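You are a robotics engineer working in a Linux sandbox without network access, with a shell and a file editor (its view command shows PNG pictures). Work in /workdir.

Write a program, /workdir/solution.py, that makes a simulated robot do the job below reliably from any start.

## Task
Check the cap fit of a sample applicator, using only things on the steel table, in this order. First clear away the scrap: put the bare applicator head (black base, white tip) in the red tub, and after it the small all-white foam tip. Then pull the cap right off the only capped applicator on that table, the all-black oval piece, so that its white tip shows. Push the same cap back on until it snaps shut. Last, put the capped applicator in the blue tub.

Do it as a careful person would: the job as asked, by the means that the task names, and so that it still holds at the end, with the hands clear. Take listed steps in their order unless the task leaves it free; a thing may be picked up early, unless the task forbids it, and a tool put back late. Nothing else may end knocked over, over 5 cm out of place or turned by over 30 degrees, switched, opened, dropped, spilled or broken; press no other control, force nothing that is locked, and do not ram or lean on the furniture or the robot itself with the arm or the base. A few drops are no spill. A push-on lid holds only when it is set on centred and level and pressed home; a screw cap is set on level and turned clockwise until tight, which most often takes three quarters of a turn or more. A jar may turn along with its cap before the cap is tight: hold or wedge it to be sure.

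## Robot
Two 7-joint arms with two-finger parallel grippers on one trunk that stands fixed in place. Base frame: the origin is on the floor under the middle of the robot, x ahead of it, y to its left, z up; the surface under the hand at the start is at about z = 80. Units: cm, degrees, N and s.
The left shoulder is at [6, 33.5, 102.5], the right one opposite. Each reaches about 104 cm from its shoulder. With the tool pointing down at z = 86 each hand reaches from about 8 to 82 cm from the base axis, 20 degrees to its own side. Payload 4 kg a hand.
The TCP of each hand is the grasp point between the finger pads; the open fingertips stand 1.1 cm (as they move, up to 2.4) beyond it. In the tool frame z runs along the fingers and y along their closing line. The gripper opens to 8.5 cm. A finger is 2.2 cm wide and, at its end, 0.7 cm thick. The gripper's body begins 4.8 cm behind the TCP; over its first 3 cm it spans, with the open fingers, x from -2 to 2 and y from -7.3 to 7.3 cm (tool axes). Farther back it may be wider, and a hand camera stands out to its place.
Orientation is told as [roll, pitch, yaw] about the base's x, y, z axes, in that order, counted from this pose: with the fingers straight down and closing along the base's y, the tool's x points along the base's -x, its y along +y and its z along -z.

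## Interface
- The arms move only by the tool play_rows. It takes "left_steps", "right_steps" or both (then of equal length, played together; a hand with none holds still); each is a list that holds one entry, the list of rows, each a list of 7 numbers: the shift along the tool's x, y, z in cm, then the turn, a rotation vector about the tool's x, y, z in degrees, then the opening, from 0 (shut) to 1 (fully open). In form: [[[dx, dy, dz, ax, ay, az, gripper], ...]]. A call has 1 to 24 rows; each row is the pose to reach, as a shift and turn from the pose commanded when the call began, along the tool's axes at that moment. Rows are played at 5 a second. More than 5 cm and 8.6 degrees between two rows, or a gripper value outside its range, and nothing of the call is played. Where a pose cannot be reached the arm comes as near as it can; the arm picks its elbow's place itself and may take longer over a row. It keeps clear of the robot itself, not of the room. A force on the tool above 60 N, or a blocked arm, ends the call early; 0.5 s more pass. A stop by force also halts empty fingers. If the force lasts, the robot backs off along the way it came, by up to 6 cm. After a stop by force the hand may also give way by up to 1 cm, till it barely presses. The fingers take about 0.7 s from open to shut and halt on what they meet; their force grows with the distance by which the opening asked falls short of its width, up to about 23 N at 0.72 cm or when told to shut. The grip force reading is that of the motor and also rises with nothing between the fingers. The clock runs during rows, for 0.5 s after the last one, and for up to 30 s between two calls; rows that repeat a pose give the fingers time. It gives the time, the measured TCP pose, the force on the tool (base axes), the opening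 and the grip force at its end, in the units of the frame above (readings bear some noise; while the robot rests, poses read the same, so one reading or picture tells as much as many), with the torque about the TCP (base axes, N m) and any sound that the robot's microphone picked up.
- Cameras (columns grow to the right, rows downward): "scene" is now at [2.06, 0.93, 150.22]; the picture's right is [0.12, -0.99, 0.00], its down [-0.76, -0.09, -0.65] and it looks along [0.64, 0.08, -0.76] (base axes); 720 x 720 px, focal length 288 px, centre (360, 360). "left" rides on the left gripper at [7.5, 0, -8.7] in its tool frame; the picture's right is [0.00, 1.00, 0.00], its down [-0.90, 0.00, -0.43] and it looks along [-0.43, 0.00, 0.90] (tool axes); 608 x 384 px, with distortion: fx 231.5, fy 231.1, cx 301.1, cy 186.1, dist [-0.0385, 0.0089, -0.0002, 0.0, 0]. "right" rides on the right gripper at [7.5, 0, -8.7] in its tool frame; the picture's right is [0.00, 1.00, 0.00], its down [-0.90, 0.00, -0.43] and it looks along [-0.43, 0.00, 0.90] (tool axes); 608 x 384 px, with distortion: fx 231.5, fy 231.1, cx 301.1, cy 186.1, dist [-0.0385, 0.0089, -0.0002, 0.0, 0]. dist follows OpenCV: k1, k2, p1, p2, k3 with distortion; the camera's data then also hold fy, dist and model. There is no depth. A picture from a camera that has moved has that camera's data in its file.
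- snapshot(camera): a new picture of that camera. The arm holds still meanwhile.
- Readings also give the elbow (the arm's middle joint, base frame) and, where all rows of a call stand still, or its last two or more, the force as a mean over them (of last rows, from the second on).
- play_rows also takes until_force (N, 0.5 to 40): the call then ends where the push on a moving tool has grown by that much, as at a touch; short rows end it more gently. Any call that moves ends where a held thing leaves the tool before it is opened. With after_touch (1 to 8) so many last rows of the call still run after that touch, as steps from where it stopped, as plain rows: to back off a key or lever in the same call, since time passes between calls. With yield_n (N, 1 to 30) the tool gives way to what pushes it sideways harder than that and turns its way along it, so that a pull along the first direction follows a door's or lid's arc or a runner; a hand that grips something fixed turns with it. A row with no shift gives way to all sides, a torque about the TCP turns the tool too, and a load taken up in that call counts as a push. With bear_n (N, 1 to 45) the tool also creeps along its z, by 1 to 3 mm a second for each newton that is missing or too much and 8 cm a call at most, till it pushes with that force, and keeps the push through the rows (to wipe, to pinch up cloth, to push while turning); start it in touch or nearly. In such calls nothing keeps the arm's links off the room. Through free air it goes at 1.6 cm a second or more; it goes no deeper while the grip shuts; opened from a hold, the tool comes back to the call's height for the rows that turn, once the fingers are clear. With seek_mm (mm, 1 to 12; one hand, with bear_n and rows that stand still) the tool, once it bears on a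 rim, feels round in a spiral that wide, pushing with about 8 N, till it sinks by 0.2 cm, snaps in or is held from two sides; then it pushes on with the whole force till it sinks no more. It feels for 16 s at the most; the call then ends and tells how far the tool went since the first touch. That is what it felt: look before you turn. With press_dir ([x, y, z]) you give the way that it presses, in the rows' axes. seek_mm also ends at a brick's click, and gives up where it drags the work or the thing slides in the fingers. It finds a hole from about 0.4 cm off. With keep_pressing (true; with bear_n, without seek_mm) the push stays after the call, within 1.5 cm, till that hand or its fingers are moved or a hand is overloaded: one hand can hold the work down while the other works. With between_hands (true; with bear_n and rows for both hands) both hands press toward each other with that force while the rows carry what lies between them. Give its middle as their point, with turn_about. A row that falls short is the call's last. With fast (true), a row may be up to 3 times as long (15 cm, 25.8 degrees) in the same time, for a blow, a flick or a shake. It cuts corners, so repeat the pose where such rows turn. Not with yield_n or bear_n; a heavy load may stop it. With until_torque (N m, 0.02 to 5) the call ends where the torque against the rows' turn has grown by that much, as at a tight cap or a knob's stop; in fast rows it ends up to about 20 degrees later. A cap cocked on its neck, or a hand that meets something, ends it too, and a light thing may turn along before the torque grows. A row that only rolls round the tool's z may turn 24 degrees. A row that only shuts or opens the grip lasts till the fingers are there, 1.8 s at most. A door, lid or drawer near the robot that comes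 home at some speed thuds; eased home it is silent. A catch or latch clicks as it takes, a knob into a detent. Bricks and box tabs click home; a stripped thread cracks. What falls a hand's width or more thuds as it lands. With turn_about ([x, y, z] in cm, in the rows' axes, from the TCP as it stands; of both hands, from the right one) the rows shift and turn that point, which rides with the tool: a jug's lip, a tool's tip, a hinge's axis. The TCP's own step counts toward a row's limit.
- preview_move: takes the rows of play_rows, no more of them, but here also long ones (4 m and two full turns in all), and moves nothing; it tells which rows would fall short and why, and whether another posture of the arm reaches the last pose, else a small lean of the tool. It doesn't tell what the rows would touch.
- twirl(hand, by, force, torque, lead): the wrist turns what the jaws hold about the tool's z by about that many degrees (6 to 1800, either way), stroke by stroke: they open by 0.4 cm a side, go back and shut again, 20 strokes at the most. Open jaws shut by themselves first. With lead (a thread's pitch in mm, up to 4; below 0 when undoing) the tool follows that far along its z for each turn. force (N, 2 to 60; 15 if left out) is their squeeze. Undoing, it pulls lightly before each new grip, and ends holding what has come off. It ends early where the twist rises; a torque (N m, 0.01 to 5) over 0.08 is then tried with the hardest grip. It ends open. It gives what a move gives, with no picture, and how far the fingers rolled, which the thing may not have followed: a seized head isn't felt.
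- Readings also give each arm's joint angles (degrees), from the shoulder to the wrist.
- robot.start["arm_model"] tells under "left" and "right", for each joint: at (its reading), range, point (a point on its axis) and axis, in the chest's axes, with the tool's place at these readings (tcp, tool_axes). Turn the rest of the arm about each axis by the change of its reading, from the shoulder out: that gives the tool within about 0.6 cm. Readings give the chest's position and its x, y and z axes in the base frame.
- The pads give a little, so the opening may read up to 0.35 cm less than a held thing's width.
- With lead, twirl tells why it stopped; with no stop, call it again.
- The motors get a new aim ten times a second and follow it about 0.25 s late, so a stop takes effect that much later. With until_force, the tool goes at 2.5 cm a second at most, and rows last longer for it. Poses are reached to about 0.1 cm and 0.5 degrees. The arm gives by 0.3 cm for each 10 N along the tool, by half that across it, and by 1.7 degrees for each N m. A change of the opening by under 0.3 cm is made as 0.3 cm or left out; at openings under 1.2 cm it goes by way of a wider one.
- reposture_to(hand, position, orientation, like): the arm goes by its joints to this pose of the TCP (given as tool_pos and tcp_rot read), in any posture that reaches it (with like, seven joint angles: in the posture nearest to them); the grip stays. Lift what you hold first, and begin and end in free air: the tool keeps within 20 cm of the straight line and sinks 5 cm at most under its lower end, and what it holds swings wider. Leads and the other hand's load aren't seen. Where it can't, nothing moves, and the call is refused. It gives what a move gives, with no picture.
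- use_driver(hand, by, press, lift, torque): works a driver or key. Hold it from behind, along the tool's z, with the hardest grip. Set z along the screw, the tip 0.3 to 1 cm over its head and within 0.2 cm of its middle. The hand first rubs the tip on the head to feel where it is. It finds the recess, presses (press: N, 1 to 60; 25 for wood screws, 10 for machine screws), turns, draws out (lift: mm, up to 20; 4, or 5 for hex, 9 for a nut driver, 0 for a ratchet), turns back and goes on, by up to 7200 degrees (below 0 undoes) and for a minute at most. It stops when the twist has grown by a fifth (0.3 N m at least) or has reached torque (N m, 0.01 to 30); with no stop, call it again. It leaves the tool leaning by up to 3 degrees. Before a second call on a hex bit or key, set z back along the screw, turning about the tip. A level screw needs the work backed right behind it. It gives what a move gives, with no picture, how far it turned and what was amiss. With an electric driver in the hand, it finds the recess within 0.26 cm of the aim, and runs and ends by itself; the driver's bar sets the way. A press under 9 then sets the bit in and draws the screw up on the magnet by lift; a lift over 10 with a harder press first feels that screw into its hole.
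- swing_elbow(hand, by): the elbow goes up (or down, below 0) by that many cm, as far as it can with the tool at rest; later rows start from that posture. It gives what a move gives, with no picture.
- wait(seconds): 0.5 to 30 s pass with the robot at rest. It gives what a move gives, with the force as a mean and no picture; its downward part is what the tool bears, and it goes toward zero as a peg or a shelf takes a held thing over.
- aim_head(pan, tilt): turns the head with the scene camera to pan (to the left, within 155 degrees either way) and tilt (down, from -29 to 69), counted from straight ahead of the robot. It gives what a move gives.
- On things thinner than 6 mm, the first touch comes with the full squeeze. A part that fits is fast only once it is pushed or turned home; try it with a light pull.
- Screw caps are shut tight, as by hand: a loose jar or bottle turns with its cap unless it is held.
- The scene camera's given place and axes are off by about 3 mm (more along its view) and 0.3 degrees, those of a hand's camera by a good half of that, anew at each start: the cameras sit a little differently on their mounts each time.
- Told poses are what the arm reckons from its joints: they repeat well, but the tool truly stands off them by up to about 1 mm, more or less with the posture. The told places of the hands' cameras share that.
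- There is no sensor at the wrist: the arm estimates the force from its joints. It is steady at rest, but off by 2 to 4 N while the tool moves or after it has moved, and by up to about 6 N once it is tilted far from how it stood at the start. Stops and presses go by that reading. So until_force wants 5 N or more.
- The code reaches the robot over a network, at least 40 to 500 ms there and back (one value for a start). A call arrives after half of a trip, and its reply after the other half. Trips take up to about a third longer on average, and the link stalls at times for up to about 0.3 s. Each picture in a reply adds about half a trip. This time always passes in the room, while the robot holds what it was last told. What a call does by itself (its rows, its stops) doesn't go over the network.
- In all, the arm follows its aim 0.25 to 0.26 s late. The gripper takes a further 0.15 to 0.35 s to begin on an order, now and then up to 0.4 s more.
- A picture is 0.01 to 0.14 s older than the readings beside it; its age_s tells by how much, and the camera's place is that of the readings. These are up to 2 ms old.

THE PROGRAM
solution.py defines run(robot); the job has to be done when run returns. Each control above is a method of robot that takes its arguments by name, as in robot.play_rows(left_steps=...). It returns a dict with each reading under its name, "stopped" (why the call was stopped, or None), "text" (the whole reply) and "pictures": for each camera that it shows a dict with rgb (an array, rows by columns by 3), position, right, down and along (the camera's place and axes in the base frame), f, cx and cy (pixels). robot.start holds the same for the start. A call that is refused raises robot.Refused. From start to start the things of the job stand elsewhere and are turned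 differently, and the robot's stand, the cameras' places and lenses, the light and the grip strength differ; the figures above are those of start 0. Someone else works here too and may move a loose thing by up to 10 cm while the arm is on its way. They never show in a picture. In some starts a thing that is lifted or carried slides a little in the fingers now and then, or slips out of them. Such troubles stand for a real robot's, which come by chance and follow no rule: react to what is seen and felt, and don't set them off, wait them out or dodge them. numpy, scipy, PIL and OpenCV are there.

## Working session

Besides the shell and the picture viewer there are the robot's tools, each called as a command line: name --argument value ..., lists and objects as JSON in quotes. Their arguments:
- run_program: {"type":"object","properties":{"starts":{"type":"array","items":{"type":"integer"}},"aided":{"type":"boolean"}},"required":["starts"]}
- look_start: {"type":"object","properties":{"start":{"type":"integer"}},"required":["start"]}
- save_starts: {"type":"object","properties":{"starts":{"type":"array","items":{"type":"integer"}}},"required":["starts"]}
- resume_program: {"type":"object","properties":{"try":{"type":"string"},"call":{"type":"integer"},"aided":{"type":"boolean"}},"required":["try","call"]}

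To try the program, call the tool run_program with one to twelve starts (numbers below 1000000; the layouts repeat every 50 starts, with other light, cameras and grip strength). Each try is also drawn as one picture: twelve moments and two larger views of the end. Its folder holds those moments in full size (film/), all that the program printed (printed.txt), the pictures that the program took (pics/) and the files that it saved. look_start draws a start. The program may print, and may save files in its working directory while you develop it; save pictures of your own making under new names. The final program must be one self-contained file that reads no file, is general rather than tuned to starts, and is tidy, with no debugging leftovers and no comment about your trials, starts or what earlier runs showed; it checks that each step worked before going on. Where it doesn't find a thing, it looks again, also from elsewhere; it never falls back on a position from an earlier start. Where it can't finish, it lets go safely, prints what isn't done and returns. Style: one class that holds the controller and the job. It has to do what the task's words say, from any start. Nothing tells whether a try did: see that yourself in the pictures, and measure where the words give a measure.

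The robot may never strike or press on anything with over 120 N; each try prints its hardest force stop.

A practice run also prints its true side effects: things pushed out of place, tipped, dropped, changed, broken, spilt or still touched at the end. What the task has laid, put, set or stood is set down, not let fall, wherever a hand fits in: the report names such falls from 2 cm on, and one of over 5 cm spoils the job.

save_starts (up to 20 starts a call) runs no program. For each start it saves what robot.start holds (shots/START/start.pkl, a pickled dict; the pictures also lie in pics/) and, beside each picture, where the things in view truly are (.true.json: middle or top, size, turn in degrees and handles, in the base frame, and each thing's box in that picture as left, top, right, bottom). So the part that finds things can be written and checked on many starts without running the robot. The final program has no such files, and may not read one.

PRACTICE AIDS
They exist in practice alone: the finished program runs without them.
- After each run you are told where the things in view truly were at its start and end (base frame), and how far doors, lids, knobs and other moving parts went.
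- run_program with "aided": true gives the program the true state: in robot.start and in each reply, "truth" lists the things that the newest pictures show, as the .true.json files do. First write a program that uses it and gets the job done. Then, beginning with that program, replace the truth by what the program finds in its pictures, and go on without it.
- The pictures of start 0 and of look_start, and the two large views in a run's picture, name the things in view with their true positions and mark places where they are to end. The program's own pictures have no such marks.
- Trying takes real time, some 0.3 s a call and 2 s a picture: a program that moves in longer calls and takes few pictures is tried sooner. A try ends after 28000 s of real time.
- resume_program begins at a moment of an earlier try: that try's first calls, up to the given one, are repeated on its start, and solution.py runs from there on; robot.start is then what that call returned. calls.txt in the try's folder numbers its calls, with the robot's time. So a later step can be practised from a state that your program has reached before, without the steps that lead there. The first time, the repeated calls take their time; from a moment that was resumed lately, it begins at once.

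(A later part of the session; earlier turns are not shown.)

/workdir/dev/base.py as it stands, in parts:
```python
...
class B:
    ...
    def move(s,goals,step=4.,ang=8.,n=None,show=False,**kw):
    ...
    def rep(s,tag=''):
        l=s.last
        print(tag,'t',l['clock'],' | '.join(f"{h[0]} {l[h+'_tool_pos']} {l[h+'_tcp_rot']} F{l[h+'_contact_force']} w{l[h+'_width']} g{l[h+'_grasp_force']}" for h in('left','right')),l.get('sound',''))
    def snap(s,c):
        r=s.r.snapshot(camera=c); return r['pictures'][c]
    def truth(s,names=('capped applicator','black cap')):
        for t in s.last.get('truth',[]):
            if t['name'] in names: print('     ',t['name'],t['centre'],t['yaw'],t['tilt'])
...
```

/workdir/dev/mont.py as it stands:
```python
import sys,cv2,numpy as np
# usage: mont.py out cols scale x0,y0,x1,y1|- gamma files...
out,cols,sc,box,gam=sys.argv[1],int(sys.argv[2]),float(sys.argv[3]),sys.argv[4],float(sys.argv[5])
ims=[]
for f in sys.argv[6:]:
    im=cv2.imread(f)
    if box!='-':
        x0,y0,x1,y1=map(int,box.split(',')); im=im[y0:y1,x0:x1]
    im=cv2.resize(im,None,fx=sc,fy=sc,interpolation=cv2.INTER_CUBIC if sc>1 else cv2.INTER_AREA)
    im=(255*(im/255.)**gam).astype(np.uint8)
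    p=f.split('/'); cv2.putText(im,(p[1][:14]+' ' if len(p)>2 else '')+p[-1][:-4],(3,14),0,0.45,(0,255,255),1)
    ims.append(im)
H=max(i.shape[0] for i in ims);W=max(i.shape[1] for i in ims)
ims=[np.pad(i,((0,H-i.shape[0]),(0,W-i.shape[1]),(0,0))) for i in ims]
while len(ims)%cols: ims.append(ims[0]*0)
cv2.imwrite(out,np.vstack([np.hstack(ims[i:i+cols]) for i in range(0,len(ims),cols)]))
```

View /workdir/view/a.png

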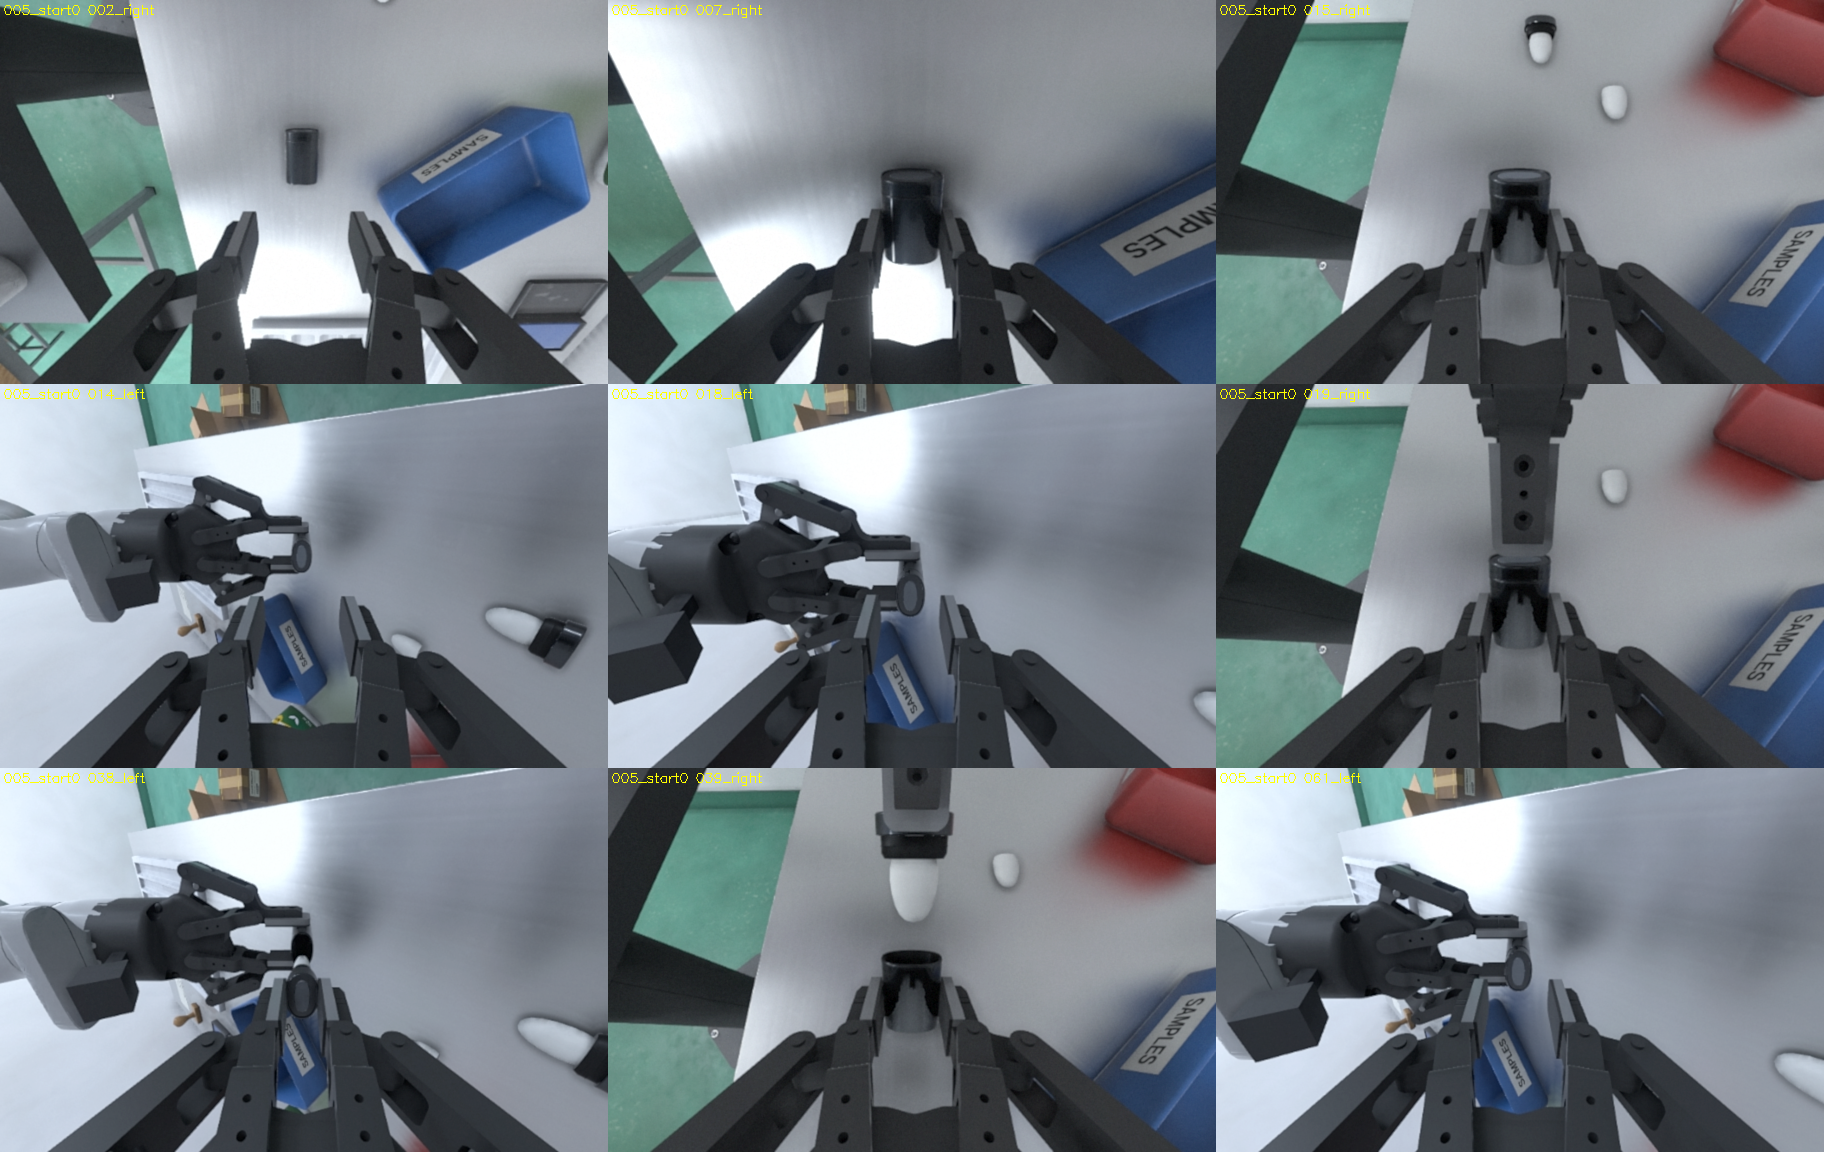

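View /workdir/view/b.png

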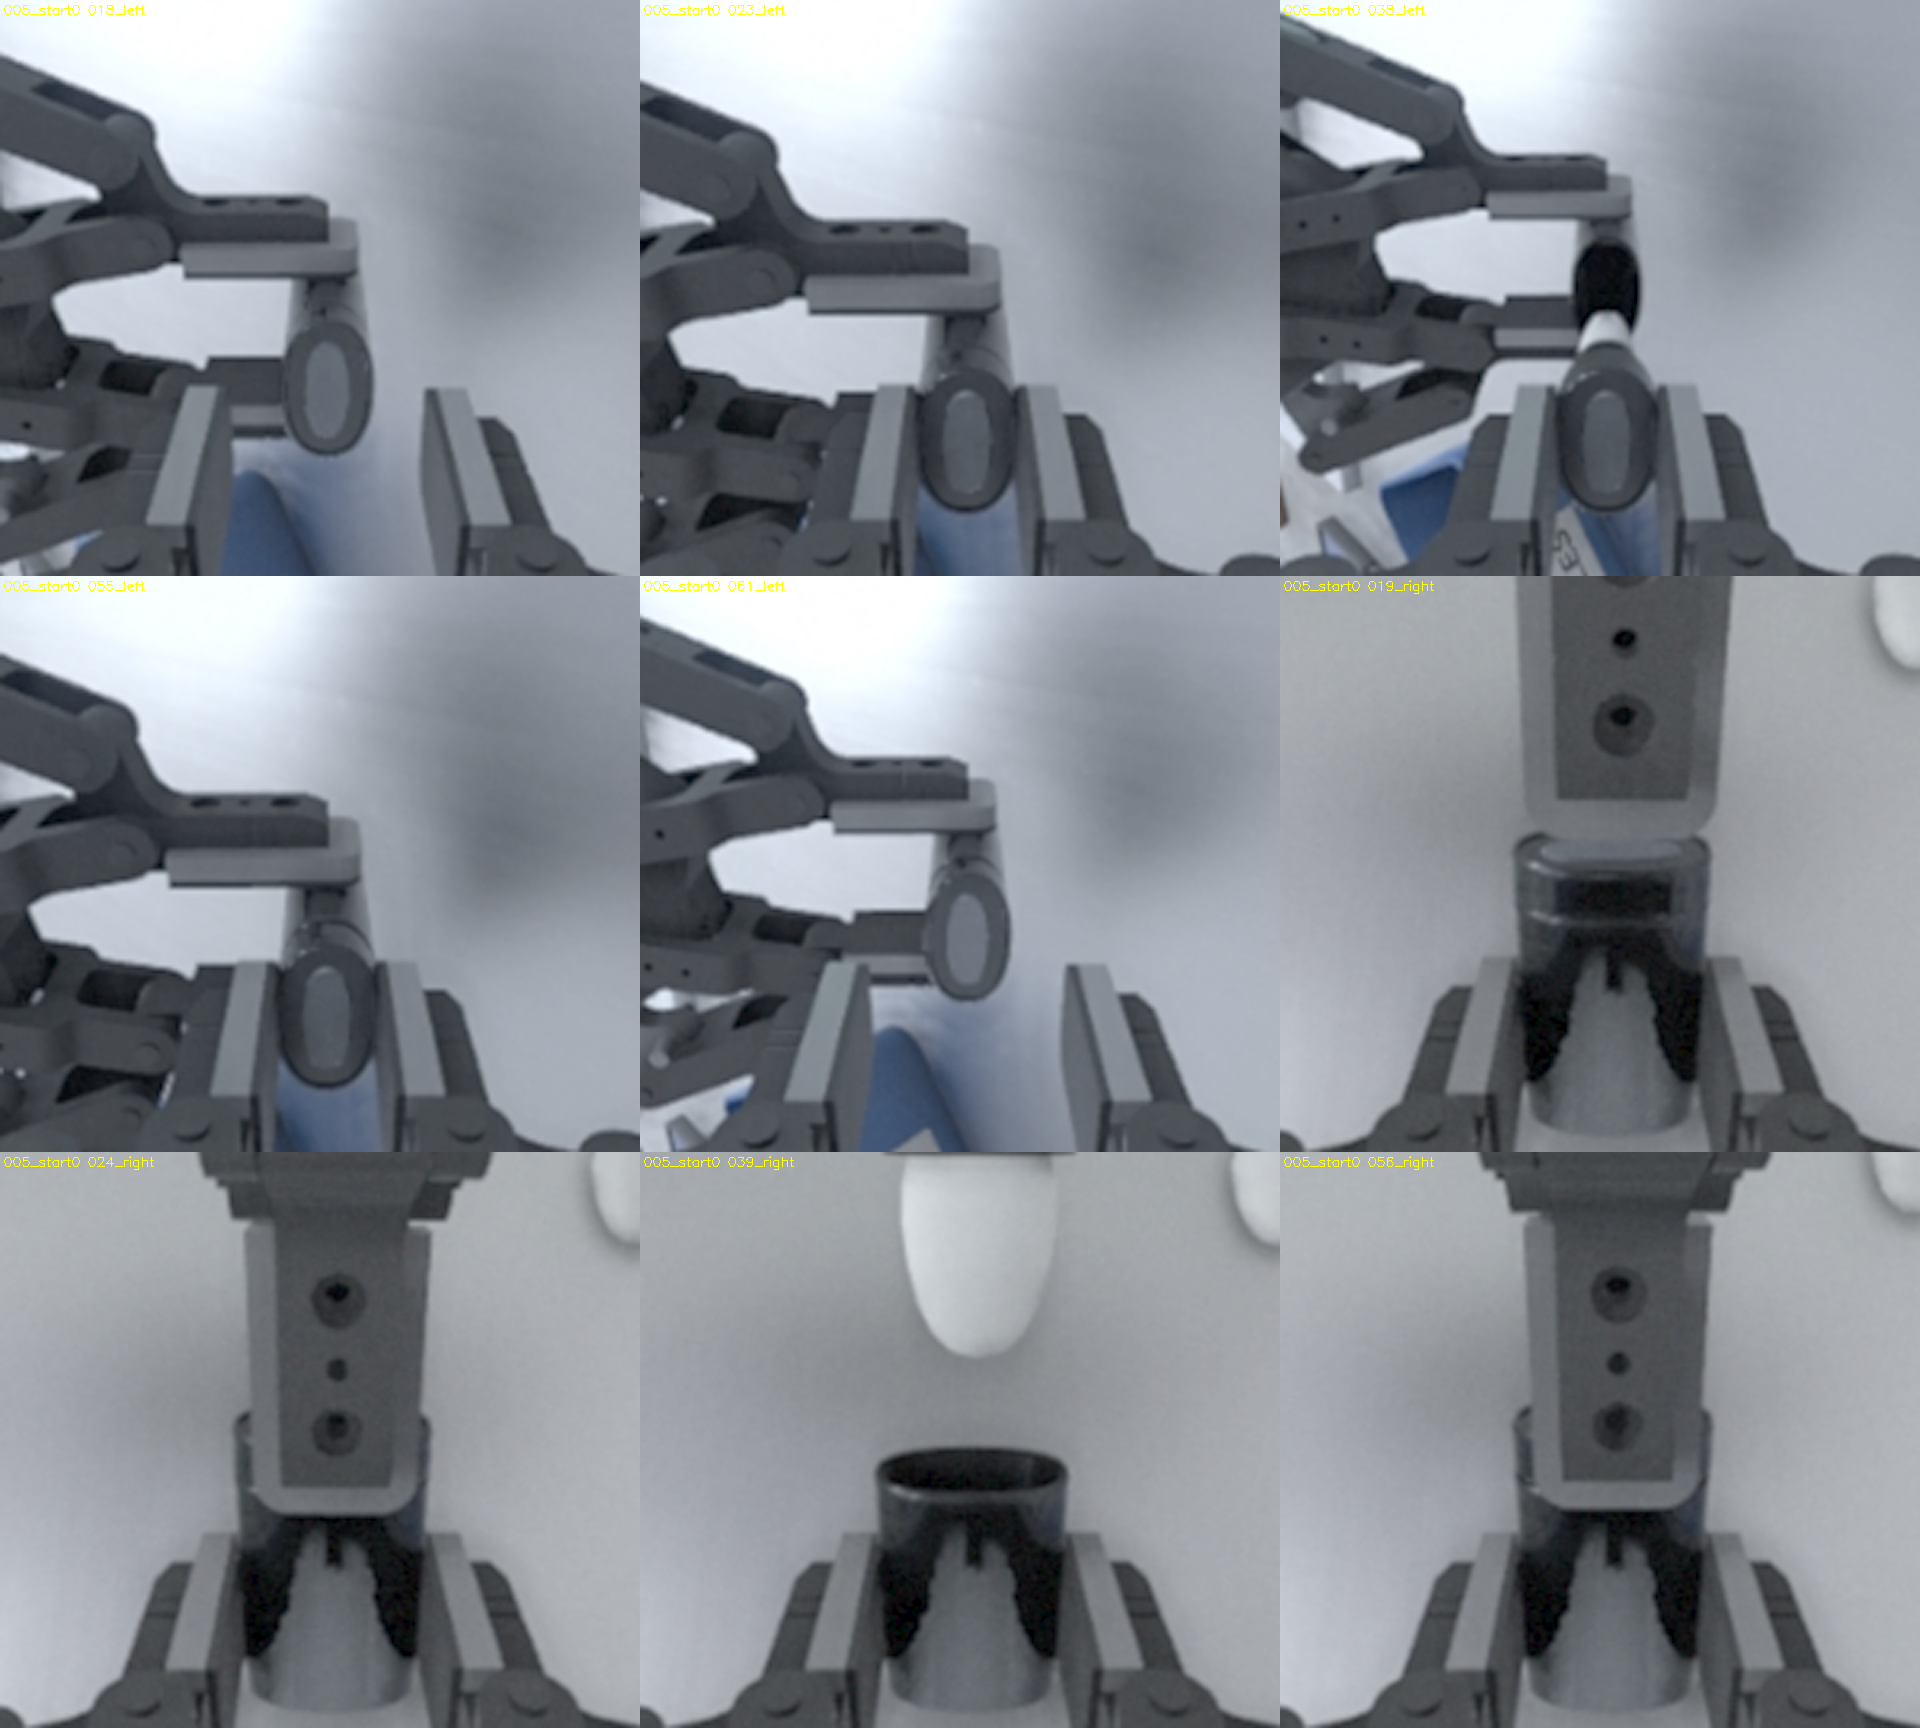

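View /workdir/runs/005_start0/pics/040_scene.png

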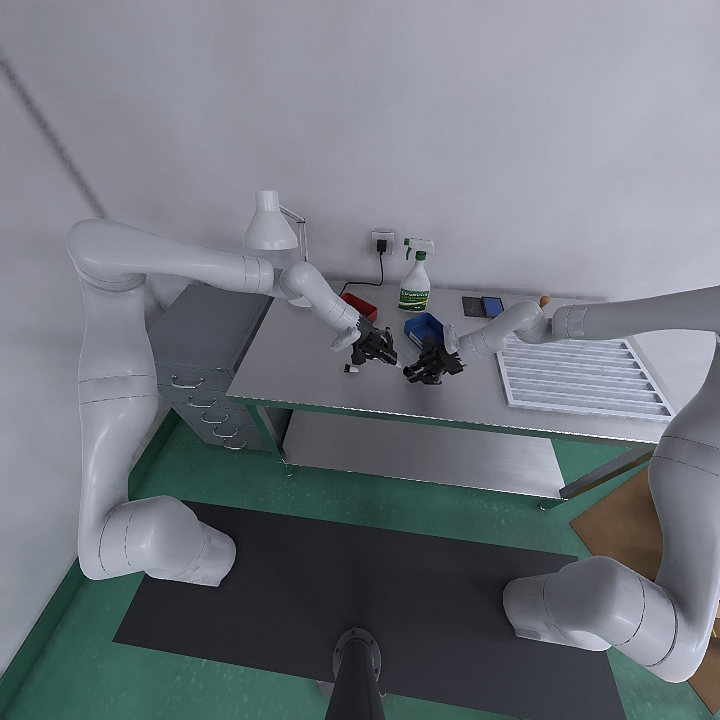

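```bash
cd /workdir; sed -n 28,50p runs/005_start0/calls.txt | tr '\n' ';'; cat > dev/e3.py <<'E'
def run(robot):
    b=B(robot)
    def extra():
        t=b.last['text'].split('\n')
        print('     ',[x for x in t if not any(k in x for k in('joint','_tool_pos','_tcp_rot','_contact','_width','_grasp','chest','head pan','clock','_elbow','torque'))])
    b.g={'left':0,'right':0}
    pl,Rl=b.cmd['left']; a=-Rl[:,2]; pl=pl-a*5.5
    for d in (0.5,0,-0.5,-1.0,-1.2,-1.4,-1.6,-1.8,-2.0,-2.3,-2.6):
        b.move({'left':(pl+a*d,Rl,0.0)},step=0.5); b.rep(f'push {d}');extra();b.truth()
        if 'heard' in b.last['text']: print(b.last['heard']); break
    b.snap('left'); b.snap('right');b.truth()
    for d in (0,0.2,0.4,0.5,0.6,0.7,0.8,1.0,1.3,1.6):
        b.move({'left':(pl+a*d,Rl,0.0)},step=0.5); b.rep(f'pull {d}');extra();b.truth()
    b.move({'left':(pl-a*3,Rl,0.0)},step=0.2,until_force=15); b.rep(f'push uf');extra();b.truth()
    b.snap('left'); b.snap('right');b.truth()
E
cat dev/base.py dev/e3.py > solution.py
```

```text
28 29.0 s play_rows;29 30.0 s play_rows;30 31.2 s play_rows;31 32.6 s play_rows;32 34.2 s play_rows;33 34.4 s snapshot;34 34.9 s snapshot;35 35.3 s snapshot;36 37.2 s play_rows;37 38.8 s play_rows;38 39.8 s play_rows;39 40.8 s play_rows;40 41.8 s play_rows;41 42.8 s play_rows;42 43.8 s play_rows;43 44.8 s play_rows;44 45.8 s play_rows;45 46.8 s play_rows;46 47.7 s play_rows;47 48.7 s play_rows;48 49.1 s snapshot;49 49.5 s snapshot;50 50.6 s play_rows;
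```

resume_program --try "005_start0" --call 32 --aided true

```text
start 0: the program ran to its end; ended at 61 s after 23 calls; force stops 0; side effects: heap piece is still touched; heap piece/cap is still touched; picture: runs/006_start0/film.png
truly, at the start (base frame, cm): applicator head middle [57.0, 9.8, 80.7], turned 0.0 degrees; reject tub middle [81.6, 12.8, 82.5], turned 57.0 degrees; spare white tip middle [63.0, 3.0, 80.6], turned 0.0 degrees; capped applicator middle [57.0, -10.2, 80.9], turned 0.0 degrees; sample tub middle [73.4, -13.9, 82.5], turned 38.0 degrees; black cap middle [57.0, -10.9, 80.9], turned 0.0 degrees
truly, at the end (base frame, cm): applicator head middle [57.0, 9.8, 80.7], turned 0.0 degrees; reject tub middle [81.6, 12.8, 82.5], turned 57.0 degrees; spare white tip middle [63.0, 3.0, 80.6], turned 0.0 degrees; capped applicator middle [55.1, -7.7, 83.9], turned 0.0 degrees; sample tub middle [73.4, -13.9, 82.5], turned 38.0 degrees; black cap middle [55.1, -8.3, 83.3], turned 0.0 degrees; spray bottle middle [89.6, -8.0, 93.5], turned -90.0 degrees; spray bottle trigger middle [89.6, -4.3, 102.5], turned to -0.0 degrees (shut 0.0, open 20.0)
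truly, parts that move: spray bottle trigger turns from 0 (shut) to 20 (open) degrees: -0 at the start, -0 to -0 on the way, -0 at the end; inspection lamp switch slides from 0 (shut) to 2 (open) mm: -0 at the start, -0 to -0 on the way, -0 at the end
 -4.3] w1.84 g22.5 | r [54.99, -8.94, 84.88] [0.1, 45.0, -89.7] F[0.4, 4.7, 3.5] w3.08 g22.5 
      []
      capped applicator [55.0, -7.0, 84.4] 0.0 135
      black cap [55.0, -7.5, 83.9] 0.0 135
pull 0.6 t 50.6 l [54.93, -4.18, 87.27] [-44.8, 0.0, 0.1] F[0.7, -4.5, -4.5] w1.84 g23.0 | r [54.98, -8.91, 84.9] [0.1, 45.1, -89.7] F[0.4, 5.2, 3.8] w3.08 g23.0 
      []
      capped applicator [54.9, -7.0, 84.5] 0.0 135
      black cap [55.0, -7.5, 84.0] 0.0 135
pull 0.7 t 51.6 l [54.98, -3.94, 87.58] [-44.9, 0.0, 0.1] F[1.3, -0.9, -0.6] w1.84 g23.1 | r [55.02, -9.17, 84.69] [0.1, 44.9, -89.7] F[1.0, 2.4, 0.5] w3.08 g22.5 
      ['heard: pop']
      capped applicator [55.0, -6.7, 84.8] 0.0 135
      black cap [55.0, -7.7, 83.8] 0.0 135
pull 0.8 t 52.6 l [54.98, -3.83, 87.68] [-44.9, -0.1, 0.1] F[2.2, -0.2, -0.8] w1.84 g22.6 | r [55.03, -9.17, 84.71] [0.1, 44.9, -89.7] F[0.8, 2.2, 0.3] w3.08 g22.8 
      []
      capped applicator [55.0, -6.6, 84.9] 0.0 135
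      black cap [55.0, -7.7, 83.8] 0.0 135
pull 1.0 t 53.6 l [54.95, -3.74, 87.77] [-44.9, 0.0, 0.1] F[1.3, -0.6, -0.3] w1.84 g22.8 | r [55.03, -9.16, 84.71] [0.1, 44.9, -89.7] F[0.9, 2.2, 0.3] w3.08 g23.2 
      []
      capped applicator [55.0, -6.5, 85.0] 0.0 135
      black cap [55.0, -7.7, 83.8] 0.0 135
pull 1.3 t 54.6 l [54.93, -3.55, 87.97] [-44.9, -0.1, 0.1] F[0.9, 1.1, 0.9] w1.84 g22.6 | r [55.03, -9.16, 84.71] [0.1, 44.9, -89.7] F[0.8, 2.2, 0.4] w3.08 g22.9 
      []
      capped applicator [55.0, -6.3, 85.2] 0.0 135
      black cap [55.0, -7.7, 83.8] 0.0 135
pull 1.6 t 55.5 l [55.01, -3.3, 88.21] [-44.9, -0.1, 0.1] F[1.3, -0.5, -2.1] w1.84 g22.7 | r [55.03, -9.17, 84.71] [0.1, 44.9, -89.7] F[0.9, 2.1, 0.3] w3.08 g23.2 
      []
      capped applicator [55.0, -6.1, 85.4] 0.0 135
      black cap [55.0, -7.7, 83.8] 0.0 135
STOP stopped in row 16 (left hand): the force on the tool changed by as much as was asked; the commanded pose now lies on the row's line, as far along as the tool got
push uf t 59.5 l [55.06, -4.9, 86.67] [-45.0, -0.1, 0.1] F[2.2, 0.9, 1.6] w1.84 g23.0 | r [55.12, -9.74, 84.24] [-0.1, 44.2, -90.2] F[0.2, 0.4, -0.8] w3.08 g22.8 
      ["stopped in row 16 (left hand): the force on the tool changed by as much as was asked; the commanded pose now lies on the row's line, as far along as the tool got"]
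      capped applicator [55.1, -7.7, 83.9] 0.0 135
      black cap [55.1, -8.3, 83.3] 0.0 134
      capped applicator [55.1, -7.7, 83.9] 0.0 135
      black cap [55.1, -8.3, 83.3] 0.0 134
```

```bash
cd /workdir; grep -v '^ *\[\]$' runs/006_start0/printed.txt | head -50 | cut -c1-220; P=runs/006_start0/pics; ls $P; python3 dev/mont.py view/b.png 3 3.2 200,90,400,270 0.6 $(ls $P/*left.png $P/*right.png | tail -n 6)
```

```text
push 0.5 t 37.0 l [54.99, -4.09, 87.4] [-44.9, -0.1, 0.1] F[0.3, 2.0, 1.3] w1.84 g23.3 | r [55.04, -9.15, 84.73] [0.1, 44.9, -89.7] F[0.8, 1.2, 0.4] w3.08 g23.0 
      capped applicator [55.0, -6.9, 84.6] 0.0 135
      black cap [55.0, -7.7, 83.8] 0.0 135
push 0 t 38.1 l [55.03, -4.42, 87.13] [-44.9, 0.0, 0.1] F[-1.2, 4.7, 3.1] w1.84 g23.1 | r [55.05, -9.26, 84.68] [0.1, 44.9, -89.8] F[1.3, -0.1, -0.8] w3.08 g23.2 
      capped applicator [55.0, -7.2, 84.3] 0.0 135
      black cap [55.0, -7.8, 83.7] 0.0 135
push -0.5 t 39.4 l [55.05, -4.62, 86.98] [-44.9, -0.1, 0.1] F[1.6, 6.3, 6.1] w1.84 g23.1 | r [55.08, -9.47, 84.54] [0.1, 44.7, -89.9] F[1.1, -3.0, -3.6] w3.08 g22.9 
      capped applicator [55.1, -7.4, 84.2] 0.0 135
      black cap [55.1, -8.0, 83.6] 0.0 135
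push -1.0 t 40.4 l [55.13, -4.84, 86.77] [-45.0, -0.1, 0.1] F[0.7, 8.8, 8.6] w1.84 g22.7 | r [55.17, -9.67, 84.35] [0.0, 44.4, -90.1] F[1.2, -5.4, -7.3] w3.08 g22.6 
      capped applicator [55.1, -7.6, 84.0] 0.0 135
      black cap [55.1, -8.2, 83.4] 0.0 135
push -1.2 t 41.4 l [55.11, -4.89, 86.68] [-45.0, -0.2, 0.2] F[0.7, 10.0, 9.5] w1.84 g23.0 | r [55.12, -9.73, 84.27] [0.0, 44.3, -90.1] F[1.2, -6.8, -8.3] w3.08 g23.1 
      capped applicator [55.1, -7.7, 83.9] 0.0 135
      black cap [55.1, -8.3, 83.3] 0.0 134
push -1.4 t 42.3 l [55.17, -5.03, 86.58] [-45.0, -0.2, 0.2] F[-0.9, 11.3, 10.8] w1.84 g22.1 | r [55.16, -9.83, 84.2] [-0.1, 44.2, -90.3] F[1.5, -7.9, -9.4] w3.08 g23.0 
      capped applicator [55.2, -7.8, 83.8] 0.0 135
      black cap [55.2, -8.4, 83.2] 0.0 134
push -1.6 t 43.4 l [55.19, -5.07, 86.55] [-45.0, -0.2, 0.2] F[-2.1, 11.0, 13.6] w1.84 g23.0 | r [55.19, -9.9, 84.15] [-0.1, 44.1, -90.3] F[1.8, -8.5, -10.2] w3.08 g22.9 
      capped applicator [55.2, -7.9, 83.7] 0.0 135
      black cap [55.2, -8.4, 83.2] -1.0 134
push -1.8 t 44.3 l [55.19, -5.21, 86.43] [-45.0, -0.2, 0.2] F[-0.1, 11.6, 11.9] w1.84 g23.0 | r [55.19, -9.95, 84.14] [0.0, 44.1, -90.3] F[1.7, -9.5, -11.0] w3.08 g22.8 
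      ['heard: snap']
      capped applicator [55.2, -8.0, 83.6] 0.0 135
      black cap [55.2, -8.5, 83.2] -1.0 134
snap
      capped applicator [55.2, -8.0, 83.6] 0.0 135
      black cap [55.2, -8.5, 83.2] -1.0 134
pull 0 t 46.7 l [54.98, -4.39, 87.11] [-44.8, 0.0, 0.2] F[1.0, 1.1, -0.6] w1.84 g22.9 | r [55.01, -9.14, 84.75] [0.1, 44.8, -89.8] F[1.0, 0.1, -1.4] w3.08 g22.8 
      capped applicator [55.0, -7.2, 84.3] 0.0 135
      black cap [55.0, -7.7, 83.8] 0.0 135
pull 0.2 t 47.7 l [54.96, -4.34, 87.15] [-44.8, 0.0, 0.2] F[3.6, -2.3, -2.7] w1.84 g22.5 | r [55.0, -9.09, 84.78] [0.1, 44.9, -89.8] F[0.7, 1.9, 1.3] w3.08 g22.7 
      capped applicator [55.0, -7.1, 84.3] 0.0 135
      black cap [55.0, -7.6, 83.8] 0.0 135
pull 0.4 t 48.7 l [54.93, -4.27, 87.22] [-44.8, 0.0, 0.2] F[2.7, -3.8, -3.9] w1.84 g22.6 | r [54.98, -9.02, 84.84] [0.1, 45.0, -89.7] F[0.1, 4.0, 3.1] w3.08 g23.1 
      capped applicator [54.9, -7.1, 84.4] 0.0 135
      black cap [55.0, -7.6, 83.9] 0.0 135
pull 0.5 t 49.6 l [54.94, -4.22, 87.26] [-44.8, 0.0, 0.1] F[0.8, -4.0, -4.3] w1.84 g22.5 | r [54.99, -8.94, 84.88] [0.1, 45.0, -89.7] F[0.4, 4.7, 3.5] w3.08 g22.5 
      capped applicator [55.0, -7.0, 84.4] 0.0 135
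      black cap [55.0, -7.5, 83.9] 0.0 135
pull 0.6 t 50.6 l [54.93, -4.18, 87.27] [-44.8, 0.0, 0.1] F[0.7, -4.5, -4.5] w1.84 g23.0 | r [54.98, -8.91, 84.9] [0.1, 45.1, -89.7] F[0.4, 5.2, 3.8] w3.08 g23.0 
      capped applicator [54.9, -7.0, 84.5] 0.0 135
      black cap [55.0, -7.5, 84.0] 0.0 135
pull 0.7 t 51.6 l [54.98, -3.94, 87.58] [-44.9, 0.0, 0.1] F[1.3, -0.9, -0.6] w1.84 g23.1 | r [55.02, -9.17, 84.69] [0.1, 44.9, -89.7] F[1.0, 2.4, 0.5] w3.08 g22.5 
      ['heard: pop']
      capped applicator [55.0, -6.7, 84.8] 0.0 135
      black cap [55.0, -7.7, 83.8] 0.0 135
pull 0.8 t 52.6 l [54.98, -3.83, 87.68] [-44.9, -0.1, 0.1] F[2.2, -0.2, -0.8] w1.84 g22.6 | r [55.03, -9.17, 84.71] [0.1, 44.9, -89.7] F[0.8, 2.2, 0.3] w3.08 g22.8 
      capped applicator [55.0, -6.6, 84.9] 0.0 135
      black cap [55.0, -7.7, 83.8] 0.0 135
049_left.json
049_left.png
050_right.json
050_right.png
065_left.json
065_left.png
066_right.json
066_right.png
```

View /workdir/view/b.png

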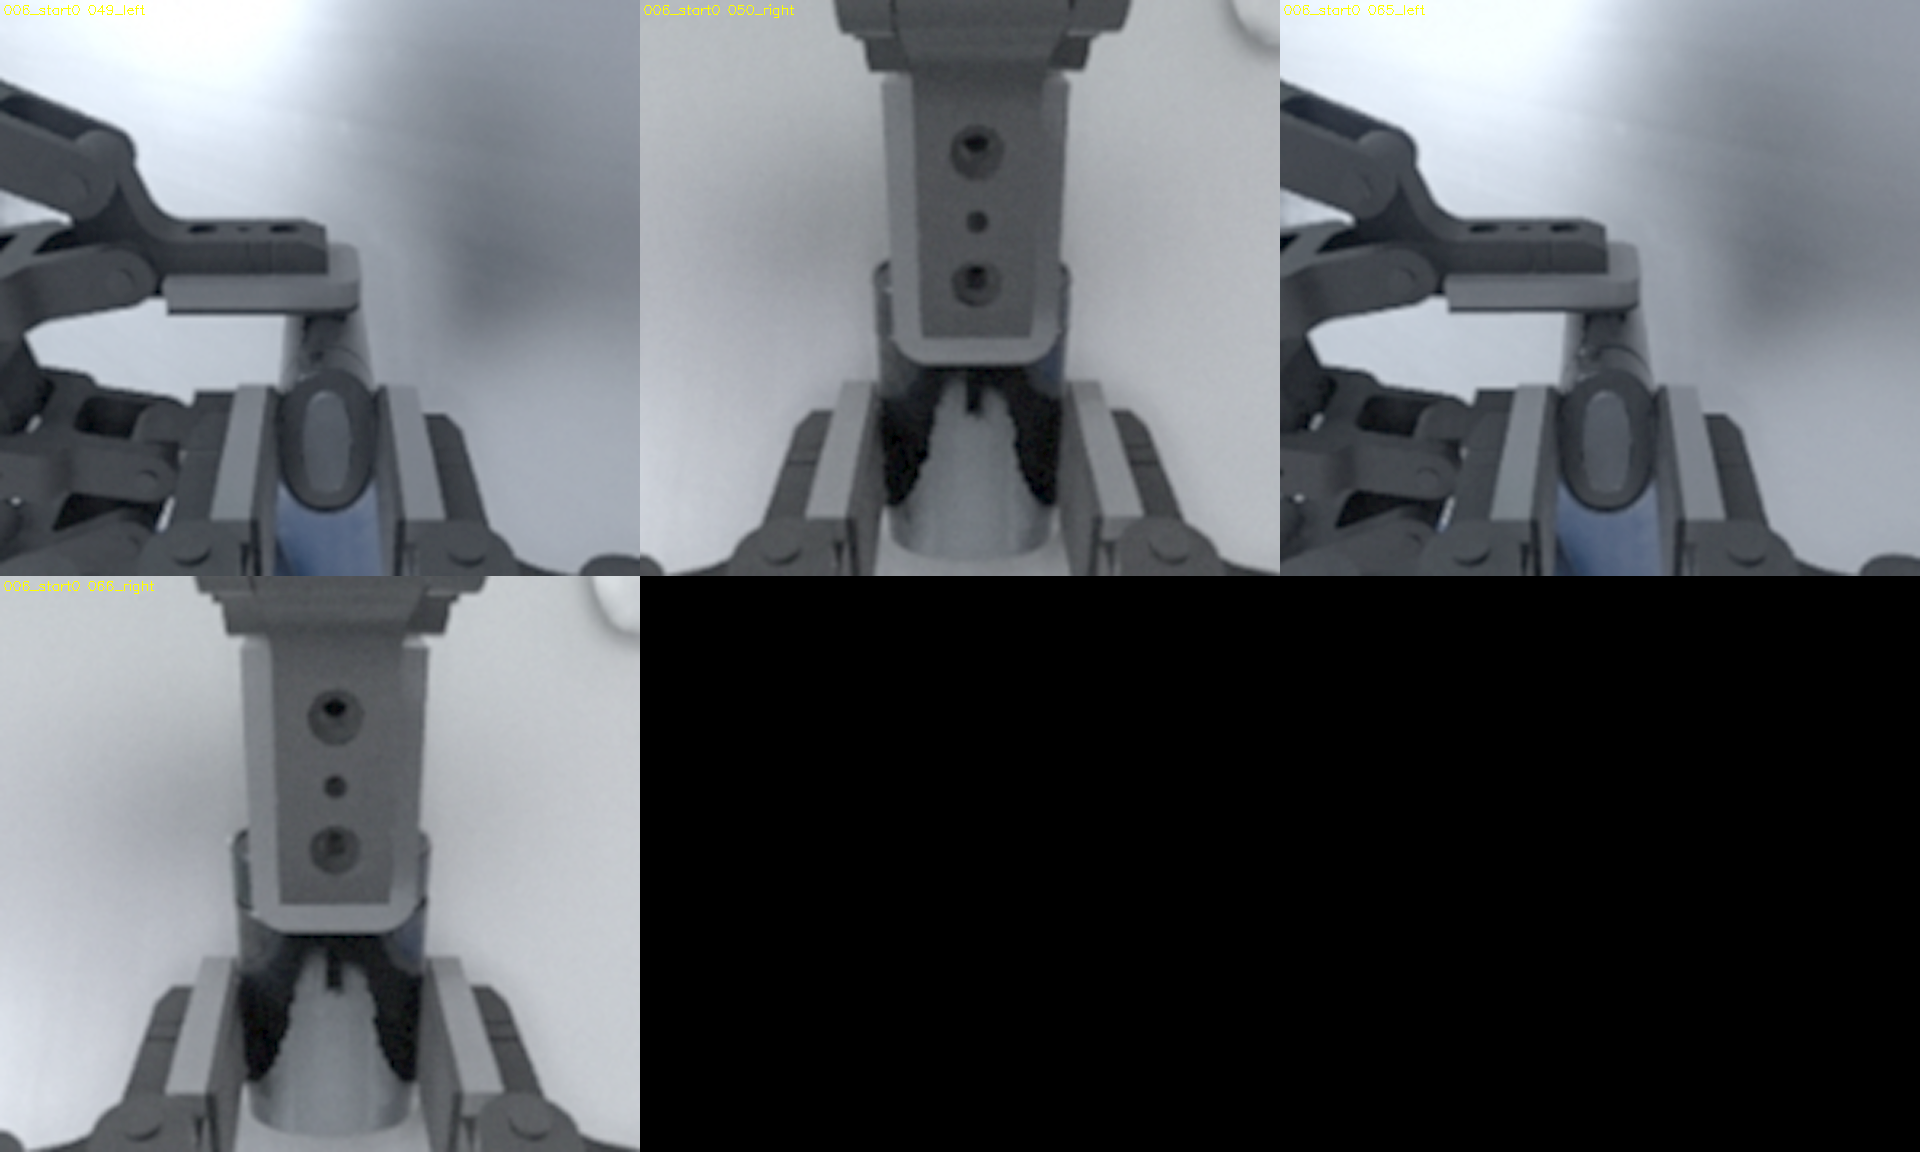

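```bash
cd /workdir; python3 - <<'E'
import pickle,json,numpy as np
for s in range(50):
    d=pickle.load(open(f'shots/{s}/start.pkl','rb'))
    p=d['pictures']
    print(s,d['left_joint angles'],d['right_joint angles'],p['scene']['f'],p['left']['f'],p['right']['f'],p['left']['cx'],p['left']['cy'],p['right']['cx'],p['right']['cy'],p['right']['dist'][:2])
E
python3 - <<'E'
import pickle,cv2,numpy as np
ims=[]
for s in (6,7,16,12,26,44):
    d=pickle.load(open(f'/workdir/shots/{s}/start.pkl','rb'))
    im=d['pictures']['scene']['rgb'][130:430,60:460,::-1]
    ims.append(cv2.resize(im,None,fx=1.6,fy=1.6,interpolation=cv2.INTER_CUBIC))
cv2.imwrite('/workdir/view/a.png',np.vstack([np.hstack(ims[:3]),np.hstack(ims[3:])]))
E
```

```text
0 [4.3, 10.6, -20.9, 78.9, 3.7, 91.2, 155.2] [-11.7, 16.6, -47.8, 79.2, 12.1, 89.4, 144.9] 288.4 231.5 231.5 301.1 186.1 301.1 186.1 [-0.0385  0.0089]
1 [-20.3, 21.7, -61.8, 87.2, 19.3, 82.5, 137.7] [-13.0, 12.8, -43.9, 73.4, 8.9, 97.2, 150.9] 293.4 231.5 231.5 301.1 186.1 301.1 186.1 [-0.0385  0.0089]
2 [11.2, 17.8, -24.2, 70.8, 7.2, 92.8, 146.0] [-39.5, 20.1, -80.8, 81.0, 19.9, 95.2, 141.2] 288.4 231.5 231.5 301.1 186.1 301.1 186.1 [-0.0385  0.0089]
3 [1.5, 16.7, -34.0, 75.4, 9.2, 90.6, 145.9] [-18.6, 18.4, -55.2, 88.4, 15.2, 81.0, 142.5] 317.4 231.5 231.5 301.1 186.1 301.1 186.1 [-0.0385  0.0089]
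4 [-7.7, 13.9, -38.4, 84.2, 8.6, 84.9, 149.3] [-31.7, 19.5, -70.0, 87.9, 18.3, 85.5, 141.3] 363.9 231.5 231.5 301.1 186.1 301.1 186.1 [-0.0385  0.0089]
5 [13.8, 20.9, -24.8, 76.2, 8.7, 84.8, 142.1] [-36.1, 22.3, -80.3, 82.6, 22.0, 93.1, 137.9] 325.7 231.5 231.5 301.1 186.1 301.1 186.1 [-0.0385  0.0089]
6 [45.3, 36.7, -1.0, 55.4, 0.6, 87.9, 133.8] [-71.8, -6.5, -38.5, 94.8, -4.1, 90.4, -146.5] 271.6 231.5 231.5 301.1 186.1 301.1 186.1 [-0.0385  0.0089]
7 [50.5, 24.7, 0.6, 68.5, -0.3, 86.8, 130.1] [-15.0, 17.2, 31.4, 78.6, -8.9, 86.7, -134.2] 271.2 231.5 231.5 301.1 186.1 301.1 186.1 [-0.0385  0.0089]
8 [-14.2, 10.3, -40.3, 81.3, 6.6, 90.8, 154.5] [-28.0, 18.9, -67.9, 81.4, 17.5, 91.2, 141.8] 361.8 231.5 231.5 301.1 186.1 301.1 186.1 [-0.0385  0.0089]
9 [1.0, 14.4, -30.9, 73.4, 7.4, 94.2, 149.3] [-14.0, 18.5, -52.3, 82.5, 14.5, 86.0, 142.2] 273.0 231.5 231.5 301.1 186.1 301.1 186.1 [-0.0385  0.0089]
10 [-30.3, 23.5, -76.7, 81.7, 22.9, 92.3, 135.7] [33.8, 5.8, -0.4, 79.5, 0.1, 94.9, 145.8] 292.1 231.5 231.5 301.1 186.1 301.1 186.1 [-0.0385  0.0089]
11 [51.9, 23.6, 4.4, 65.1, -1.7, 91.3, 132.1] [-24.6, 12.5, 17.2, 81.1, -3.7, 86.9, -138.4] 285.8 231.5 231.5 301.1 186.1 301.1 186.1 [-0.0385  0.0089]
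12 [-8.0, 12.0, -36.7, 79.1, 7.1, 91.2, 152.1] [2.7, 16.9, -32.4, 77.2, 9.0, 88.3, 145.7] 310.6 231.5 231.5 301.1 186.1 301.1 186.1 [-0.0385  0.0089]
13 [-10.2, 13.9, -40.0, 88.8, 9.0, 80.6, 149.6] [-28.8, 16.1, -63.6, 84.0, 14.4, 88.7, 145.8] 269.9 231.5 231.5 301.1 186.1 301.1 186.1 [-0.0385  0.0089]
14 [44.8, 27.6, -12.8, 48.8, 6.1, 104.0, 125.4] [11.1, 6.1, 36.7, 83.1, -3.6, 92.0, -154.6] 269.2 231.5 231.5 301.1 186.1 301.1 186.1 [-0.0385  0.0089]
15 [32.1, 46.0, -17.9, 32.6, 13.0, 102.5, 138.1] [30.5, 17.9, 66.4, 89.7, -16.5, 83.2, -143.0] 273.9 231.5 231.5 301.1 186.1 301.1 186.1 [-0.0385  0.0089]
16 [20.1, 21.8, -19.0, 67.7, 6.9, 91.6, 142.4] [-34.8, 17.7, -73.3, 78.2, 17.0, 96.1, 144.2] 292.6 231.5 231.5 301.1 186.1 301.1 186.1 [-0.0385  0.0089]
17 [4.0, 13.3, -25.6, 73.2, 5.6, 94.7, 151.2] [-0.5, 20.0, -39.9, 80.3, 12.7, 84.2, 141.0] 336.1 231.5 231.5 301.1 186.1 301.1 186.1 [-0.0385  0.0089]
18 [-38.4, 26.9, -85.9, 89.3, 26.8, 88.7, 132.4] [4.1, 12.9, -25.0, 72.9, 5.4, 95.4, 152.0] 295.9 231.5 231.5 301.1 186.1 301.1 186.1 [-0.0385  0.0089]
19 [6.1, 17.8, -30.5, 70.4, 8.9, 94.1, 145.2] [-15.4, 18.0, -53.0, 82.7, 14.4, 86.3, 142.8] 270.0 231.5 231.5 301.1 186.1 301.1 186.1 [-0.0385  0.0089]
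20 [3.0, 18.4, -35.2, 72.5, 10.5, 92.3, 143.6] [-45.5, 24.8, -90.9, 86.7, 24.9, 93.3, 136.1] 372.1 231.5 231.5 301.1 186.1 301.1 186.1 [-0.0385  0.0089]
21 [32.3, 8.9, -5.5, 77.3, 0.8, 93.9, 142.4] [-40.6, 34.1, -82.9, 83.8, 33.8, 91.2, 139.9] 321.2 231.5 231.5 301.1 186.1 301.1 186.1 [-0.0385  0.0089]
22 [37.0, 8.5, 0.6, 76.0, -0.1, 95.6, 143.7] [-29.7, 29.8, -67.8, 80.1, 27.4, 87.9, 143.9] 351.8 231.5 231.5 301.1 186.1 301.1 186.1 [-0.0385  0.0089]
23 [5.2, 15.2, -26.8, 78.7, 6.8, 87.7, 148.6] [-33.6, 18.7, -70.8, 88.3, 17.7, 85.5, 142.5] 301.9 231.5 231.5 301.1 186.1 301.1 186.1 [-0.0385  0.0089]
24 [6.7, 17.7, -29.9, 70.4, 8.8, 94.0, 145.2] [-18.1, 17.2, -54.1, 85.0, 13.9, 84.8, 144.0] 358.0 231.5 231.5 301.1 186.1 301.1 186.1 [-0.0385  0.0089]
25 [37.1, 7.9, 1.4, 76.3, -0.2, 95.8, 144.2] [-23.1, 30.5, -62.2, 78.9, 26.8, 86.1, 142.7] 297.3 231.5 231.5 301.1 186.1 301.1 186.1 [-0.0385  0.0089]
26 [-14.7, 11.8, -43.8, 76.1, 8.1, 95.3, 152.3] [-19.9, 22.3, -45.1, 82.3, 15.7, 81.9, 154.7] 303.9 231.5 231.5 301.1 186.1 301.1 186.1 [-0.0385  0.0089]
27 [-11.1, 22.2, -36.2, 79.2, 12.8, 82.6, 155.2] [-6.8, 18.9, -43.6, 86.5, 13.1, 79.9, 142.4] 361.2 231.5 231.5 301.1 186.1 301.1 186.1 [-0.0385  0.0089]
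28 [7.7, 19.2, -30.5, 73.2, 9.6, 90.0, 143.2] [-38.6, 18.8, -75.6, 88.5, 18.3, 86.7, 142.7] 272.8 231.5 231.5 301.1 186.1 301.1 186.1 [-0.0385  0.0089]
29 [-4.5, 15.9, -37.3, 86.1, 9.6, 81.2, 146.9] [-7.9, 17.9, -45.2, 80.6, 12.6, 86.6, 143.4] 324.8 231.5 231.5 301.1 186.1 301.1 186.1 [-0.0385  0.0089]
30 [26.4, 5.2, -8.0, 79.3, 0.7, 95.6, 145.7] [-30.4, 30.3, -69.4, 79.6, 28.1, 88.9, 143.4] 319.3 231.5 231.5 301.1 186.1 301.1 186.1 [-0.0385  0.0089]
31 [32.2, 44.0, -12.7, 36.4, 8.9, 100.2, 140.2] [26.8, 13.8, 62.7, 84.1, -12.3, 89.4, -144.7] 321.5 231.5 231.5 301.1 186.1 301.1 186.1 [-0.0385  0.0089]
32 [4.8, 10.4, -20.0, 79.6, 3.5, 90.6, 155.5] [-25.5, 11.9, -54.9, 77.7, 9.7, 95.2, 152.1] 304.1 231.5 231.5 301.1 186.1 301.1 186.1 [-0.0385  0.0089]
33 [42.0, 35.3, 0.5, 33.8, -0.3, 110.9, 138.2] [21.0, 10.3, 58.2, 78.2, -8.8, 96.3, -144.3] 284.4 231.5 231.5 301.1 186.1 301.1 186.1 [-0.0385  0.0089]
34 [51.4, 26.9, 0.0, 53.2, 0.0, 99.9, 128.6] [-24.5, 19.0, 23.3, 79.3, -7.4, 83.2, -132.5] 362.3 231.5 231.5 301.1 186.1 301.1 186.1 [-0.0385  0.0089]
35 [8.0, 16.2, -24.9, 78.6, 6.7, 86.6, 147.6] [-9.9, 18.0, -45.7, 87.3, 13.0, 80.1, 143.4] 291.2 231.5 231.5 301.1 186.1 301.1 186.1 [-0.0385  0.0089]
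36 [1.1, 16.6, -34.0, 76.4, 9.1, 89.7, 146.0] [-6.2, 16.7, -41.6, 80.2, 10.9, 87.2, 145.3] 358.0 231.5 231.5 301.1 186.1 301.1 186.1 [-0.0385  0.0089]
37 [27.9, 5.6, -6.7, 77.9, 0.7, 96.6, 145.5] [-25.7, 17.7, -62.7, 84.7, 15.7, 87.0, 143.3] 309.9 231.5 231.5 301.1 186.1 301.1 186.1 [-0.0385  0.0089]
38 [30.6, 8.9, -7.5, 78.8, 1.2, 92.4, 142.0] [-21.2, 18.6, -59.5, 84.5, 16.0, 85.9, 142.0] 275.0 231.5 231.5 301.1 186.1 301.1 186.1 [-0.0385  0.0089]
39 [-16.6, 18.3, -54.7, 82.3, 14.8, 87.0, 142.4] [-29.6, 16.2, -65.4, 80.8, 14.7, 92.2, 145.7] 310.9 231.5 231.5 301.1 186.1 301.1 186.1 [-0.0385  0.0089]
40 [1.9, 17.8, -35.3, 74.8, 10.2, 90.5, 144.2] [-23.4, 18.0, -61.7, 81.7, 15.8, 89.5, 142.8] 351.2 231.5 231.5 301.1 186.1 301.1 186.1 [-0.0385  0.0089]
41 [-0.9, 18.9, -38.0, 84.0, 11.8, 81.1, 142.7] [-18.5, 22.2, -44.0, 81.3, 15.4, 82.5, 154.7] 302.3 231.5 231.5 301.1 186.1 301.1 186.1 [-0.0385  0.0089]
42 [5.6, 15.6, -27.5, 72.1, 7.1, 93.9, 148.2] [-5.0, 19.3, -42.8, 85.0, 13.2, 80.8, 141.8] 279.6 231.5 231.5 301.1 186.1 301.1 186.1 [-0.0385  0.0089]
43 [52.1, 24.1, 4.3, 61.9, -1.8, 93.9, 131.6] [6.7, 8.7, 37.2, 82.3, -5.2, 90.9, -149.9] 292.9 231.5 231.5 301.1 186.1 301.1 186.1 [-0.0385  0.0089]
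44 [50.6, 24.7, 1.7, 75.7, -0.7, 79.6, 131.1] [-25.3, -0.4, 1.4, 87.0, 0.1, 93.3, -153.2] 284.6 231.5 231.5 301.1 186.1 301.1 186.1 [-0.0385  0.0089]
45 [2.2, 18.0, -35.4, 74.2, 10.3, 91.0, 144.1] [-30.7, 30.2, -69.0, 80.8, 28.0, 87.7, 143.4] 356.5 231.5 231.5 301.1 186.1 301.1 186.1 [-0.0385  0.0089]
46 [46.1, 37.0, 2.7, 40.2, -1.7, 102.8, 135.8] [-23.3, 13.8, 19.2, 80.4, -4.4, 86.4, -137.7] 285.5 231.5 231.5 301.1 186.1 301.1 186.1 [-0.0385  0.0089]
47 [-3.9, 14.5, -35.8, 80.5, 8.4, 87.7, 148.6] [-7.9, 12.4, -37.6, 74.0, 7.6, 96.1, 151.7] 297.0 231.5 231.5 301.1 186.1 301.1 186.1 [-0.0385  0.0089]
48 [-1.6, 15.4, -34.2, 82.4, 8.6, 84.8, 147.5] [-18.5, 13.9, -50.2, 83.2, 10.6, 87.8, 148.7] 292.1 231.5 231.5 301.1 186.1 301.1 186.1 [-0.0385  0.0089]
49 [8.8, 19.1, -28.9, 74.2, 9.1, 88.9, 143.5] [-25.0, 13.4, -56.8, 79.5, 11.2, 93.0, 149.5] 289.0 231.5 231.5 301.1 186.1 301.1 186.1 [-0.0385  0.0089]
```

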